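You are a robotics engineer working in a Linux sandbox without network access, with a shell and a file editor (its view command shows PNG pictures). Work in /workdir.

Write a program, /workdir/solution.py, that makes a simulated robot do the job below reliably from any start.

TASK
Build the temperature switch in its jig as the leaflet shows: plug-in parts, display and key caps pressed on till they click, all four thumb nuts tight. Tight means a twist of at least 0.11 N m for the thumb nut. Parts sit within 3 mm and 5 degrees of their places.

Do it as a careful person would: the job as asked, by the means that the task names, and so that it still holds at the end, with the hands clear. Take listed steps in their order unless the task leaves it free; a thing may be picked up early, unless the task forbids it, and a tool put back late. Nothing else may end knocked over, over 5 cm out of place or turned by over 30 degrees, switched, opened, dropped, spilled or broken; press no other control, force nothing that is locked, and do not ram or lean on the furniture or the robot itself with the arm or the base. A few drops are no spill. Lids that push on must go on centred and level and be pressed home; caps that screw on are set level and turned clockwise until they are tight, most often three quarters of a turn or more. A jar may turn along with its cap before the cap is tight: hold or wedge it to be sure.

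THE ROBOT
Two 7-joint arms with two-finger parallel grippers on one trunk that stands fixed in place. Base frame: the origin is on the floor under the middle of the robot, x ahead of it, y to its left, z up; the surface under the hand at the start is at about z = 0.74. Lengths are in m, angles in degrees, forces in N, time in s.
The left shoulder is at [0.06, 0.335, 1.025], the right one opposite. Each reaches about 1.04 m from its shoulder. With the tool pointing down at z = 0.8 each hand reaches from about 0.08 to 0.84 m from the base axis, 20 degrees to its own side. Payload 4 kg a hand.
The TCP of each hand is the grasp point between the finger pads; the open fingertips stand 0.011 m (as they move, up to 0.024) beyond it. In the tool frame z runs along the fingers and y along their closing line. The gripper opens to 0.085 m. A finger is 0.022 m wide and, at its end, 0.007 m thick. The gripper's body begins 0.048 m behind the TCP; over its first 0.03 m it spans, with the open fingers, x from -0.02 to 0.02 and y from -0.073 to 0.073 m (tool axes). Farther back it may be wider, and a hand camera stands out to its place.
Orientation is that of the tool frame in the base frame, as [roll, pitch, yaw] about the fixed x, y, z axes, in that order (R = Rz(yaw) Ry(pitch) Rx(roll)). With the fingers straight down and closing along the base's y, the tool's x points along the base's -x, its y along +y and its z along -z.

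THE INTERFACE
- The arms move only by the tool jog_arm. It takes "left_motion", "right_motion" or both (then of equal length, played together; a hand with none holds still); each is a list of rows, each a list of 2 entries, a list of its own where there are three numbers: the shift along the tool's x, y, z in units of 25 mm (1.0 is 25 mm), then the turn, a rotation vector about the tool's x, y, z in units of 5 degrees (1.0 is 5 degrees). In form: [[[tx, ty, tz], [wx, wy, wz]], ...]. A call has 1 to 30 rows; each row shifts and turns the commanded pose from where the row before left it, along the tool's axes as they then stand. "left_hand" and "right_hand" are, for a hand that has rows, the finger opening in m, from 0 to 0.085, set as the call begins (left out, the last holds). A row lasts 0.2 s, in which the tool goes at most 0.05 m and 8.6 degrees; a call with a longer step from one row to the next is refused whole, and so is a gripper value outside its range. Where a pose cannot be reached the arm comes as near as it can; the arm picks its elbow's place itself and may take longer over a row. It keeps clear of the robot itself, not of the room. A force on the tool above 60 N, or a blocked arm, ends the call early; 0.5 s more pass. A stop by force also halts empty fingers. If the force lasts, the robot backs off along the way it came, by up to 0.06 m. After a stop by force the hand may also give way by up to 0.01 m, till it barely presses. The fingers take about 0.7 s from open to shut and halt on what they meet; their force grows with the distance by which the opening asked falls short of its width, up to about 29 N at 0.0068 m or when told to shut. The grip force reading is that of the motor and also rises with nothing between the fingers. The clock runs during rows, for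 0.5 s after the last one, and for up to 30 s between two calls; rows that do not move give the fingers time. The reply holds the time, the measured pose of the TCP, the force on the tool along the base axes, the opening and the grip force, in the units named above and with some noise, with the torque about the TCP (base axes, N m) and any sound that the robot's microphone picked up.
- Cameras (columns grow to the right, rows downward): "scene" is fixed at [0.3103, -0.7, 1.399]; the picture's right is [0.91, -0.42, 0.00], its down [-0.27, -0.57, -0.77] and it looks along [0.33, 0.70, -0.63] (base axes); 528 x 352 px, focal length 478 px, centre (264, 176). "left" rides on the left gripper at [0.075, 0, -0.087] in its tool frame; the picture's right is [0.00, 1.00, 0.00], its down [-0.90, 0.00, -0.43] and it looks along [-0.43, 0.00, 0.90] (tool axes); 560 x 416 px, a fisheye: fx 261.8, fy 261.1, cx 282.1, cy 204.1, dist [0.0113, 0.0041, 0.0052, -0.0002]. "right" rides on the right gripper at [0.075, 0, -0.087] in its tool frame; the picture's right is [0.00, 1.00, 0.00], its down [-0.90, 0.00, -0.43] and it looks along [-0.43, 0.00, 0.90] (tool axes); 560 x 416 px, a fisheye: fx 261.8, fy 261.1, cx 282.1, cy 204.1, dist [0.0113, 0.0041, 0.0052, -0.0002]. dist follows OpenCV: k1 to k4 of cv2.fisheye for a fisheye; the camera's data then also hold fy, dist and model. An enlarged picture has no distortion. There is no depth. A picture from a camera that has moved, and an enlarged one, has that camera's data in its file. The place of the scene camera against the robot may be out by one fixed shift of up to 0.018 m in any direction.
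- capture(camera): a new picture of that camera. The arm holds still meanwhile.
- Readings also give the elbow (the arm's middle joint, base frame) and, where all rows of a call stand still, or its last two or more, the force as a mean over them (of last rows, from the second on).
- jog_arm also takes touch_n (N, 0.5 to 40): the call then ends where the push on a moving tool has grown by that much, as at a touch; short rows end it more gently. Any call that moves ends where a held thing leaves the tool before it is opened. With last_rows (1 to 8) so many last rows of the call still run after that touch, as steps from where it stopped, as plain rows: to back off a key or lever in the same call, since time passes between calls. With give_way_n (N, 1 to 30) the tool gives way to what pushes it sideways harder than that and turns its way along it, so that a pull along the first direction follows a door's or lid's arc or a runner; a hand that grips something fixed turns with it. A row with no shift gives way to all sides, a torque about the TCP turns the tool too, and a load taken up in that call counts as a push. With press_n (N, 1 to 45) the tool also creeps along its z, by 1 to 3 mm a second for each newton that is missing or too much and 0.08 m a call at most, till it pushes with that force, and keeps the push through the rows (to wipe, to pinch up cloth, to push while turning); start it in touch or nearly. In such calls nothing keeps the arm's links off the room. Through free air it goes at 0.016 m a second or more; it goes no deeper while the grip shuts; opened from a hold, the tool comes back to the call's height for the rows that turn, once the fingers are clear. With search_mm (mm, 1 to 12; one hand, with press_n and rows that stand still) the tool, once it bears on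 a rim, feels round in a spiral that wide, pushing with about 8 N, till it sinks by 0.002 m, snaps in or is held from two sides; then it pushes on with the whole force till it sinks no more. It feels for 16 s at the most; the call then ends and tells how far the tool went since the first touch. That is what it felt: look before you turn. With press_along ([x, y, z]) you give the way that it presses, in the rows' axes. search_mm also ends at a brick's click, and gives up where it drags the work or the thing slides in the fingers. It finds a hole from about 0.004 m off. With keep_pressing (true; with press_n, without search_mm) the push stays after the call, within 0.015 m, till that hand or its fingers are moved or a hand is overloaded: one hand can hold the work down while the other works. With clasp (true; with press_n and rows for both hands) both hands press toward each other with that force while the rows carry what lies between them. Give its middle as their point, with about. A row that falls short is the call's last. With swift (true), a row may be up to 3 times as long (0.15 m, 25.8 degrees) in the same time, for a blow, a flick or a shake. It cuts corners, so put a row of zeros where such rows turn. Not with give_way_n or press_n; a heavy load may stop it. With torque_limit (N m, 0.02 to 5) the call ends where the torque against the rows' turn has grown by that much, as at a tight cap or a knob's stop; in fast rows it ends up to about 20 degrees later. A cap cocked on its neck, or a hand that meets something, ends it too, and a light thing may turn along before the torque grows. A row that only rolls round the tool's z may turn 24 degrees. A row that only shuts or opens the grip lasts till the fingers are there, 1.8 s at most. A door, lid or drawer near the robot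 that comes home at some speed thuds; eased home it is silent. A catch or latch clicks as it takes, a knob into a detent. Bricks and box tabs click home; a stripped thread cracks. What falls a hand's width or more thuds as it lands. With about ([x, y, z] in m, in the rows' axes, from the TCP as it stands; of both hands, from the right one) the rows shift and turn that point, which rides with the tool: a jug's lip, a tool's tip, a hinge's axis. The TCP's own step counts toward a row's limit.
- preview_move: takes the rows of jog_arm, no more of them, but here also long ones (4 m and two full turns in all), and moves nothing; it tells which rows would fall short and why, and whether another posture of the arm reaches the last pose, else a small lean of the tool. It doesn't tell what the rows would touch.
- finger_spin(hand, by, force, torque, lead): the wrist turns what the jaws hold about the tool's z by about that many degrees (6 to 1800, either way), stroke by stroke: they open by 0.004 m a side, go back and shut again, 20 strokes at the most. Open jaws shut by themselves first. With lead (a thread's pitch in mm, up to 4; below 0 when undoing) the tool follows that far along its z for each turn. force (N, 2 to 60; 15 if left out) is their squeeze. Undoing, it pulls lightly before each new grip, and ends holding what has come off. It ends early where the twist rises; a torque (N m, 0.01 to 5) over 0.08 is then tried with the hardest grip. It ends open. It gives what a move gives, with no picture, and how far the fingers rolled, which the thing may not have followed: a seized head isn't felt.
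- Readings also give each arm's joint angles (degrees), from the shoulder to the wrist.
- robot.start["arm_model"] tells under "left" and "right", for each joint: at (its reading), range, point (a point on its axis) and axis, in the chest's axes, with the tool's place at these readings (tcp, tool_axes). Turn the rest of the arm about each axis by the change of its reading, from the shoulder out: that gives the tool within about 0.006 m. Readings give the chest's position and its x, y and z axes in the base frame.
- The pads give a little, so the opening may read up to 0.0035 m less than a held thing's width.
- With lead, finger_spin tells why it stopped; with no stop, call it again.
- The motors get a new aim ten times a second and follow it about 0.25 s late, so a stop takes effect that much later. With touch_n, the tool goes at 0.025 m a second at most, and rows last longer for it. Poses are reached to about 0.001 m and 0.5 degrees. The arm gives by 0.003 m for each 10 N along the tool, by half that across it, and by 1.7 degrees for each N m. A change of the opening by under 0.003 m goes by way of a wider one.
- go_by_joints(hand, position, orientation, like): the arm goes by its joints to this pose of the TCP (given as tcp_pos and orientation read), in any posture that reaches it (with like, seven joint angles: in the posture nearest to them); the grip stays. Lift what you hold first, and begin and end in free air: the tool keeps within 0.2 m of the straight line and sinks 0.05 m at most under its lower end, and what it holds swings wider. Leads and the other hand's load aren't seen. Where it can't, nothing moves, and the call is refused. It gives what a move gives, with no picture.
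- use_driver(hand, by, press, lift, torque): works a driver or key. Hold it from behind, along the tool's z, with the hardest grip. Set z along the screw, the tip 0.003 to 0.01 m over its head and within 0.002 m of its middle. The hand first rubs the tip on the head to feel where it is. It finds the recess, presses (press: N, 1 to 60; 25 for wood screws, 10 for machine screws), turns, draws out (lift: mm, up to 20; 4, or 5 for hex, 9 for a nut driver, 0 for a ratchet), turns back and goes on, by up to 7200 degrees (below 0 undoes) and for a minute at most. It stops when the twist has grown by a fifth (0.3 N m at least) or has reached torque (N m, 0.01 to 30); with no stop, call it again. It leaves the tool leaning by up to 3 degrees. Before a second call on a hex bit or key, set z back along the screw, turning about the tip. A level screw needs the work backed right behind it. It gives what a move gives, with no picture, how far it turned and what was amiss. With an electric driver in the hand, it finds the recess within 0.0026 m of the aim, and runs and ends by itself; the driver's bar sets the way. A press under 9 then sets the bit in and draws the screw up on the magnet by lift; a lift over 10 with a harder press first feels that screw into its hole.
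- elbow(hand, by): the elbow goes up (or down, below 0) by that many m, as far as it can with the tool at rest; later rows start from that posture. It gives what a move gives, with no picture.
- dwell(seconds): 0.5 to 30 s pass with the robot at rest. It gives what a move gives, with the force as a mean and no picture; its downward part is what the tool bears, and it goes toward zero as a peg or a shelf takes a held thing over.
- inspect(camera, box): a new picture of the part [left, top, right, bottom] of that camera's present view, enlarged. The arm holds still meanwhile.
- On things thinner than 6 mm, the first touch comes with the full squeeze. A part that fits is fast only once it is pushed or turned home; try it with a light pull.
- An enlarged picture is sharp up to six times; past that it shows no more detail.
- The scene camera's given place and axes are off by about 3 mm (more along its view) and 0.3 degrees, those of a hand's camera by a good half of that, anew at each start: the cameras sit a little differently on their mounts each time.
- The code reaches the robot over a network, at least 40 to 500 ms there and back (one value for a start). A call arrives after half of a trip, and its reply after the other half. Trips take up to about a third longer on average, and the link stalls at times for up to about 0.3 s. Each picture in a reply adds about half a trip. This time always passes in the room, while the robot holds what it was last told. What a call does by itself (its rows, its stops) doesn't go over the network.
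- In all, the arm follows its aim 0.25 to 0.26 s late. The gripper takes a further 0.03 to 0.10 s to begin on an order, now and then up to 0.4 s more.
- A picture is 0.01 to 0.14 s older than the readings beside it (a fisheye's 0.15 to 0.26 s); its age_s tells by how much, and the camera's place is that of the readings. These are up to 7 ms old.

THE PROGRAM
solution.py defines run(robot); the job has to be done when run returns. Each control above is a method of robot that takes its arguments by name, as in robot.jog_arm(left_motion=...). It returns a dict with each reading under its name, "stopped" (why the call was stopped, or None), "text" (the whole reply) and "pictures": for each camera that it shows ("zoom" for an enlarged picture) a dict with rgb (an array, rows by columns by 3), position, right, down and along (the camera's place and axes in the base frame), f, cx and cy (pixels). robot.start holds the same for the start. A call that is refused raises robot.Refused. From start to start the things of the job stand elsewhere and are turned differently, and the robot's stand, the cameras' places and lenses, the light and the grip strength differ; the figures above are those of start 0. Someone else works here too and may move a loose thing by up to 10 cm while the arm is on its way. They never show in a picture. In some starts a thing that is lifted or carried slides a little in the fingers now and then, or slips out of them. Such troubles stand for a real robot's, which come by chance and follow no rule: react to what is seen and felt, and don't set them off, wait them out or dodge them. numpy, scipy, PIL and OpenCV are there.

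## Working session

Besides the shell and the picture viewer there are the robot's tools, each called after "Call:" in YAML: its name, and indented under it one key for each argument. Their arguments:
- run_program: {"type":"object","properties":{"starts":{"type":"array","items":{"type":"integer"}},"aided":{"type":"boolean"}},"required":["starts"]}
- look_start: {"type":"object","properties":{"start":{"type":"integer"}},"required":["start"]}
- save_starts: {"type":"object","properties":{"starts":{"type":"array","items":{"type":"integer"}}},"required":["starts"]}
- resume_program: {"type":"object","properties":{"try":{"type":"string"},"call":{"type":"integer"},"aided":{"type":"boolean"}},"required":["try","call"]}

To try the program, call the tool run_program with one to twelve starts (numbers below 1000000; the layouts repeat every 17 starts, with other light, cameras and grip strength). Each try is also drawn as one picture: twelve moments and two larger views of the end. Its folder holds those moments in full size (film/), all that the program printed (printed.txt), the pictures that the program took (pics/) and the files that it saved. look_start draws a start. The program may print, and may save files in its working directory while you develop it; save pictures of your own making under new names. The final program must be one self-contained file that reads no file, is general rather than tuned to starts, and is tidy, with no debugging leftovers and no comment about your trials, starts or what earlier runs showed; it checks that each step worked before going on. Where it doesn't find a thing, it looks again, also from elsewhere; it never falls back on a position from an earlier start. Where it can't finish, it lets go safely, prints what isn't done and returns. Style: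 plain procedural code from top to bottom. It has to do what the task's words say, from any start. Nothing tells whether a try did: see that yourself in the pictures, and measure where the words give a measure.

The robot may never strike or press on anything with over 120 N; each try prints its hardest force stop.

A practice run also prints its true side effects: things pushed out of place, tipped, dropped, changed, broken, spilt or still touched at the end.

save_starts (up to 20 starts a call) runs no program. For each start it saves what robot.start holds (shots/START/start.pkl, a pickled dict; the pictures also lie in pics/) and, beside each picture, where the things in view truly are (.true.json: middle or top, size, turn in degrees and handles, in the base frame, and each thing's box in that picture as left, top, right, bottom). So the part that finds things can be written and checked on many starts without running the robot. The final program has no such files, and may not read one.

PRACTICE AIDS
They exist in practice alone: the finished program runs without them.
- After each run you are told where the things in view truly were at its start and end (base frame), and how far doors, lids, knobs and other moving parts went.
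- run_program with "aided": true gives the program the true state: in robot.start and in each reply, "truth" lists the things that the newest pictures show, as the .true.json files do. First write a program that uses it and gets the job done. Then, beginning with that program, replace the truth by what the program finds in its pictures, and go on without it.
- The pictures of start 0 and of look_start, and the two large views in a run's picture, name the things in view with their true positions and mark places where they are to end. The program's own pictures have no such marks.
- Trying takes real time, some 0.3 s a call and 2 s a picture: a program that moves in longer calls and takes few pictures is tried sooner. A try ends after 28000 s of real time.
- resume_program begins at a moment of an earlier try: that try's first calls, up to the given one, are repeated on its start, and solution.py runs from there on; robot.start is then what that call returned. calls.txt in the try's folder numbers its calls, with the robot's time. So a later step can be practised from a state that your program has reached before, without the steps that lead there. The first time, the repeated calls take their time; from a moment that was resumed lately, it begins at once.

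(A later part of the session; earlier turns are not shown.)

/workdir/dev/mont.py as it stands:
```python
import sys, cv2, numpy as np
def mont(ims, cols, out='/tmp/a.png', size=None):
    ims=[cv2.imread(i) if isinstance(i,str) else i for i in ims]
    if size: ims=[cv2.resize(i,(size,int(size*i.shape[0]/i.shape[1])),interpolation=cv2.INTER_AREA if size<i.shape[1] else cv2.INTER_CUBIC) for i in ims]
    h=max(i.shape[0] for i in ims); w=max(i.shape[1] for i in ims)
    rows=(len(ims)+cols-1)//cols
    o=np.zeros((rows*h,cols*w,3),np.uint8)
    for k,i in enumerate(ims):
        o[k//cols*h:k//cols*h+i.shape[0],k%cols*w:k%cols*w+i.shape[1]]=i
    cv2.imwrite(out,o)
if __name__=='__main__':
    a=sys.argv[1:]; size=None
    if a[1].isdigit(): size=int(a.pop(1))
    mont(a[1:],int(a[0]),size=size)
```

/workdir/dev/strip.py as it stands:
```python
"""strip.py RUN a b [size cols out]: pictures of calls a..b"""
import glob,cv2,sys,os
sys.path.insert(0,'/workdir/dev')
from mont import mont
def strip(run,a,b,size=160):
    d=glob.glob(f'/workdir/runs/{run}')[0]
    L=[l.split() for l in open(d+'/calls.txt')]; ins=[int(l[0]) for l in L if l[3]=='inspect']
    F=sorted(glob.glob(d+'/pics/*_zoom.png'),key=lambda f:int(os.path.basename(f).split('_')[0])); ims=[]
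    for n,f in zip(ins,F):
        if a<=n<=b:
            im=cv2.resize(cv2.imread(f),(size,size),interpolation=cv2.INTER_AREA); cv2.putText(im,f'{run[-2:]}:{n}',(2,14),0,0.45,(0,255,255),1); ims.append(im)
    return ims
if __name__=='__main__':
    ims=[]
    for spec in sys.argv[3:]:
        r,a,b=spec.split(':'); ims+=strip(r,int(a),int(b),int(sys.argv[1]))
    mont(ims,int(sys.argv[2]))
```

```bash
cd /workdir && python3 dev/strip.py 240 7 040_start86:446:500 && cp /tmp/a.png /tmp/a4.png; ls runs/040_start86/film; sed -n 899,1004p solution.py
```

```text
00_0s.png
01_60s.png
02_128s.png
03_206s.png
04_331s.png
05_516s.png
06_795s.png
07_1036s.png
08_1306s.png
09_1633s.png
10_2051s.png
11_2536s.png
def identify(names, views, place, levels):
    """The part and pose that explain the pictures best, with the share of its edges that they show."""
    results = []
    for name in names:
        part = MODELS[name]
        earlier = S.assembly_views if on_jig(place) and not part.large else ()
        for lying in (False, True):
            if not (lying and part.large):
                guesses = resting_poses(part, place, np.add.outer(levels, part.raised).ravel(), lying)
            elif name != 'jig' and max(result[1] for result in results) < 0.62:
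                guesses = tumbled(part, views, place, levels)
            else:
                continue
            best = best_fit(part, views, guesses, 30 if part.large else 14, FREE, earlier)
            for _ in range(2):
                if 0.3 < best[1] < 0.62:
                    best = max(best, best_fit(part, views, askew(part, best[2]), 8, FREE, earlier), key=lambda result: result[0])
            results.append((best[0] + 4 * (tilt_of(best[2]) < 10), best[1], name, best[2]))
    return max(results, key=lambda result: result[0])[1:]


def is_loose(part, pose, share):
    """Whether the match is good enough. On the assembly a small part has to rest on something, and to show edges that are new,
    unless the table has just been searched for it."""
    middle = middle_of(part, pose)
    if not on_jig(pose[:3, 3]):
        return share > 0.47
    if any(np.linalg.norm(middle_of(other, place) - middle) < 6 for other, place in S.built if other.large == part.large):
        return False
    if part.large:
        return share > 0.5
    low, high = (map_at(spread(obstacle_heights(), disc(int(part.size.max() / 2))), middle) for spread in (cv2.erode, cv2.dilate))
    before = share_seen(part, S.assembly_views, fit(part, S.assembly_views, pose, (0.5, 0.5, 0.5, 1, 1, 1), (0.8, 0.4)))
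    return low - 3 < middle[2] - extent(part, pose[2, :3]) / 2 < high + 8 and share > max(0.55, before + (0.1 if S.chart_is_new else 0.29))


def examine(name, place):
    """Looks closely at a place. Gives the pose and pictures of a loose part of this kind that lies there, or None."""
    part, hand = MODELS[name], nearer_hand(place)
    levels = np.unique(map_at(ground_heights(), place + (35 if part.large else 18) * np.array([X, -X, Y, -Y])))
    levels, highest = np.linspace(levels[0], levels[-1], 2 * len(levels) - 1), S.mat + 20
    if on_jig(place, 5):
        highest = S.jig[2, 3] + STUD_TOP
        levels = np.arange(S.mat, highest + 2, 3)
    place, radius = np.array([*place[:2], min(place[2], highest)]), part.size.max() / 2 + 22
    rivals = [other for other, rival in MODELS.items()
              if rival.colour == part.colour and rival.large == part.large and (other == name or part.large or not on_jig(place))]
    views = close_views(hand, place, radius)
    share, found, pose = identify(rivals, views, place, levels)
    if share > 0.3 and (share < 0.6 or found == name and 30 < tilt_of(pose) < 150):
        views += close_views(hand, place, radius, OTHER_LOOKS)
        share, found, pose = identify(rivals, views, place, levels)
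    if found != name or not is_loose(part, pose, share):
        return None
    return SimpleNamespace(name=name, pose=levelled(part, views, pose), views=views)


def candidates(name, near, any_colour):
    part = MODELS[name]
    least, most = (0.45, 2) if part.large else (0.12, 4)
    blobs = [blob for blob in S.blobs if least < blob.area / part.area < most and (blob.colour == part.colour or any_colour)
             and not on_jig(blob.place, -4) and map_at(S.wall_distance, blob.place) > part.size[1] / 2 - 15]

    def doubt(blob):
        printed = any(other.area > 8 * blob.area + 4000 and encloses(other.points, blob.place, 3) for other in S.blobs)
        return (max(abs(np.log(blob.area / part.area)), 0.3) + (blob.colour != part.colour) + printed
                - 2 * min(likeness(part, blob), 0.7) + np.linalg.norm(blob.place - near) / 3000)

    return [blob.place for blob in sorted(blobs, key=doubt)]


def changes_on_assembly():
    """The places on and round the assembly that look changed from two sides since it was last checked, the clearest first."""
    if not S.assembly_views:
        return []
    views = close_views(S.assembly_views[0].hand, S.jig[:3, 3] + 20 * Z, 80)
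    corner, change = S.jig[:3, 3] - [85, 85, 0], np.ones((170, 170, 14))
    for level, (before, now) in product(range(14), zip(S.assembly_views, views)):
        (old, old_inside), (new, new_inside) = (from_above(view, corner + 4 * level * Z, (170, 170), 1) for view in (before, now))
        difference = np.linalg.norm(new - old - np.median(new - old, axis=(0, 1)), axis=2)
        change[..., level] *= cv2.GaussianBlur(np.minimum(difference, 0.5) * old_inside * new_inside, (0, 0), 3) ** 0.5
    places, (x, y) = [], np.indices((170, 170))
    while len(places) < 3 and change.max() > 0.1:
        peak, labels = np.unravel_index(np.argmax(change), change.shape), ndimage.label(change > 0.7 * change.max())[0]
        places.append(corner + np.argwhere(labels == labels[peak]).mean(0) * [1, 1, 4])
        change[np.hypot(x - peak[0], y - peak[1]) < 28] = 0
    return places


def likely_places(name, near, hint):
    """Where a loose part may lie: at the hint or on the chart, then on the assembly, then on new charts made from other places."""
    if hint is None:
        yield from candidates(name, near, False)[:8 if S.chart_is_new else 2]
    elif on_jig(hint) and not MODELS[name].large:
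        yield from sorted(changes_on_assembly(), key=lambda place: np.linalg.norm((place - hint)[:2]) > 45) + [hint]
    else:
        yield hint
        yield from changes_on_assembly()
    for again, offset in enumerate(((0, 0), (-50, 60), (40, -50), (-40, -25), (45, 35))):
        chart(overview(offset))
        yield from candidates(name, near, again > 1)[:8]
        yield from changes_on_assembly()


def find(name, near, hint=None):
    return next(filter(None, (examine(name, place) for place in likely_places(name, near, hint))), None)
```

View /tmp/a4.png

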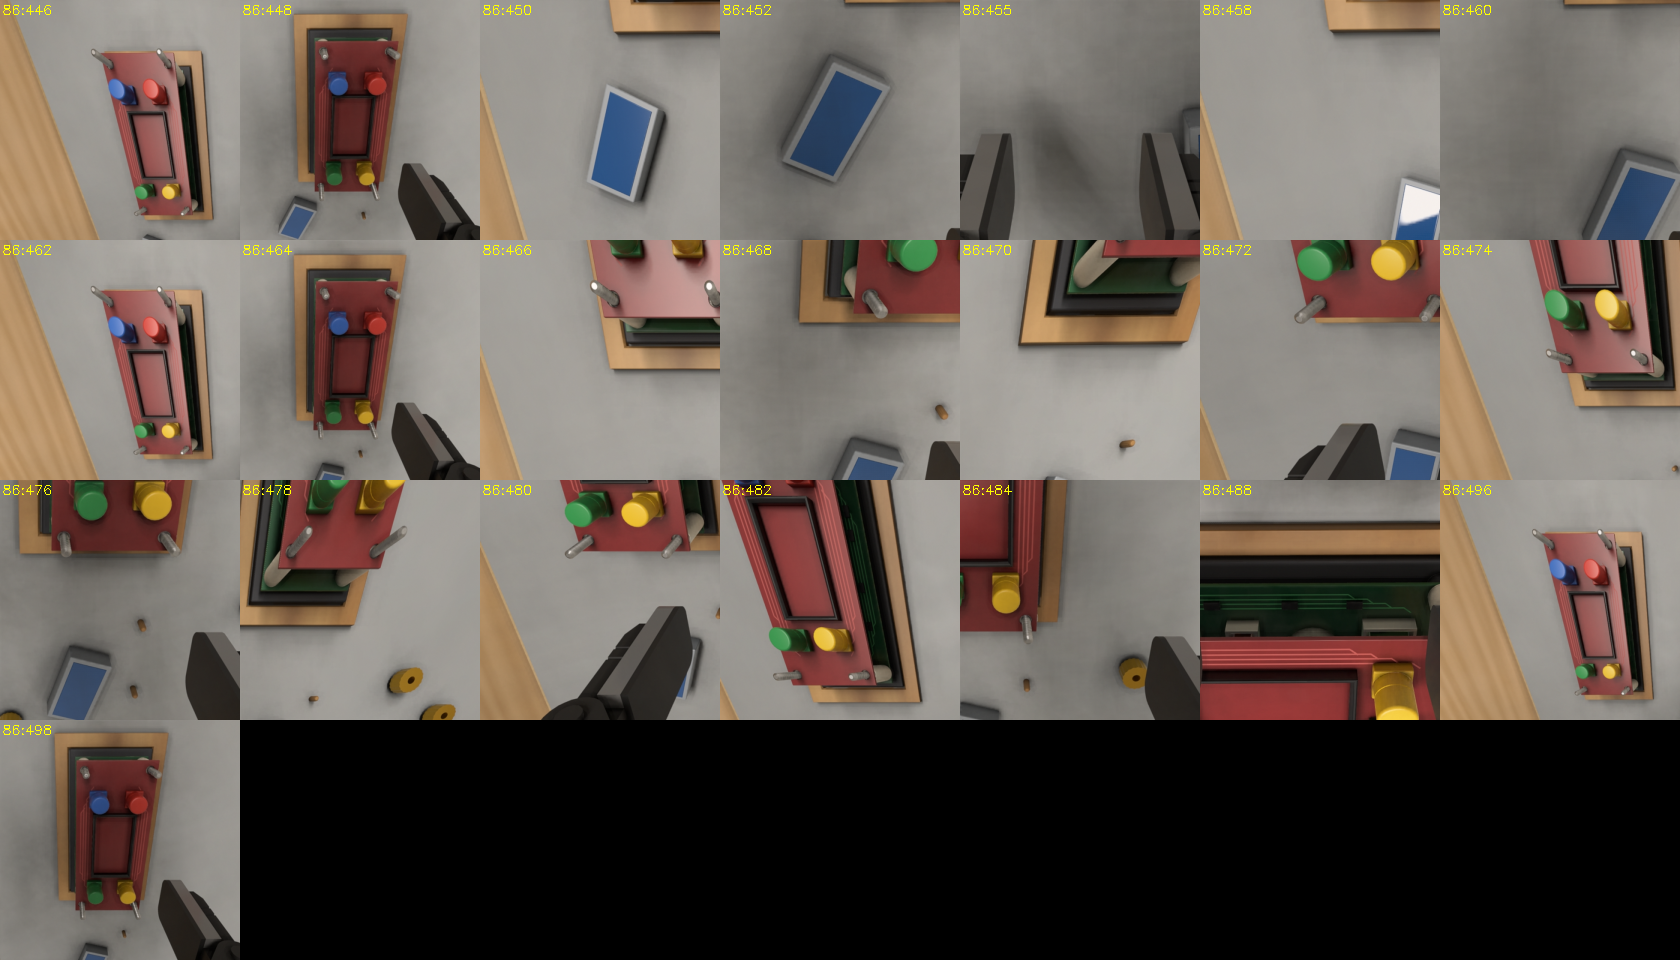

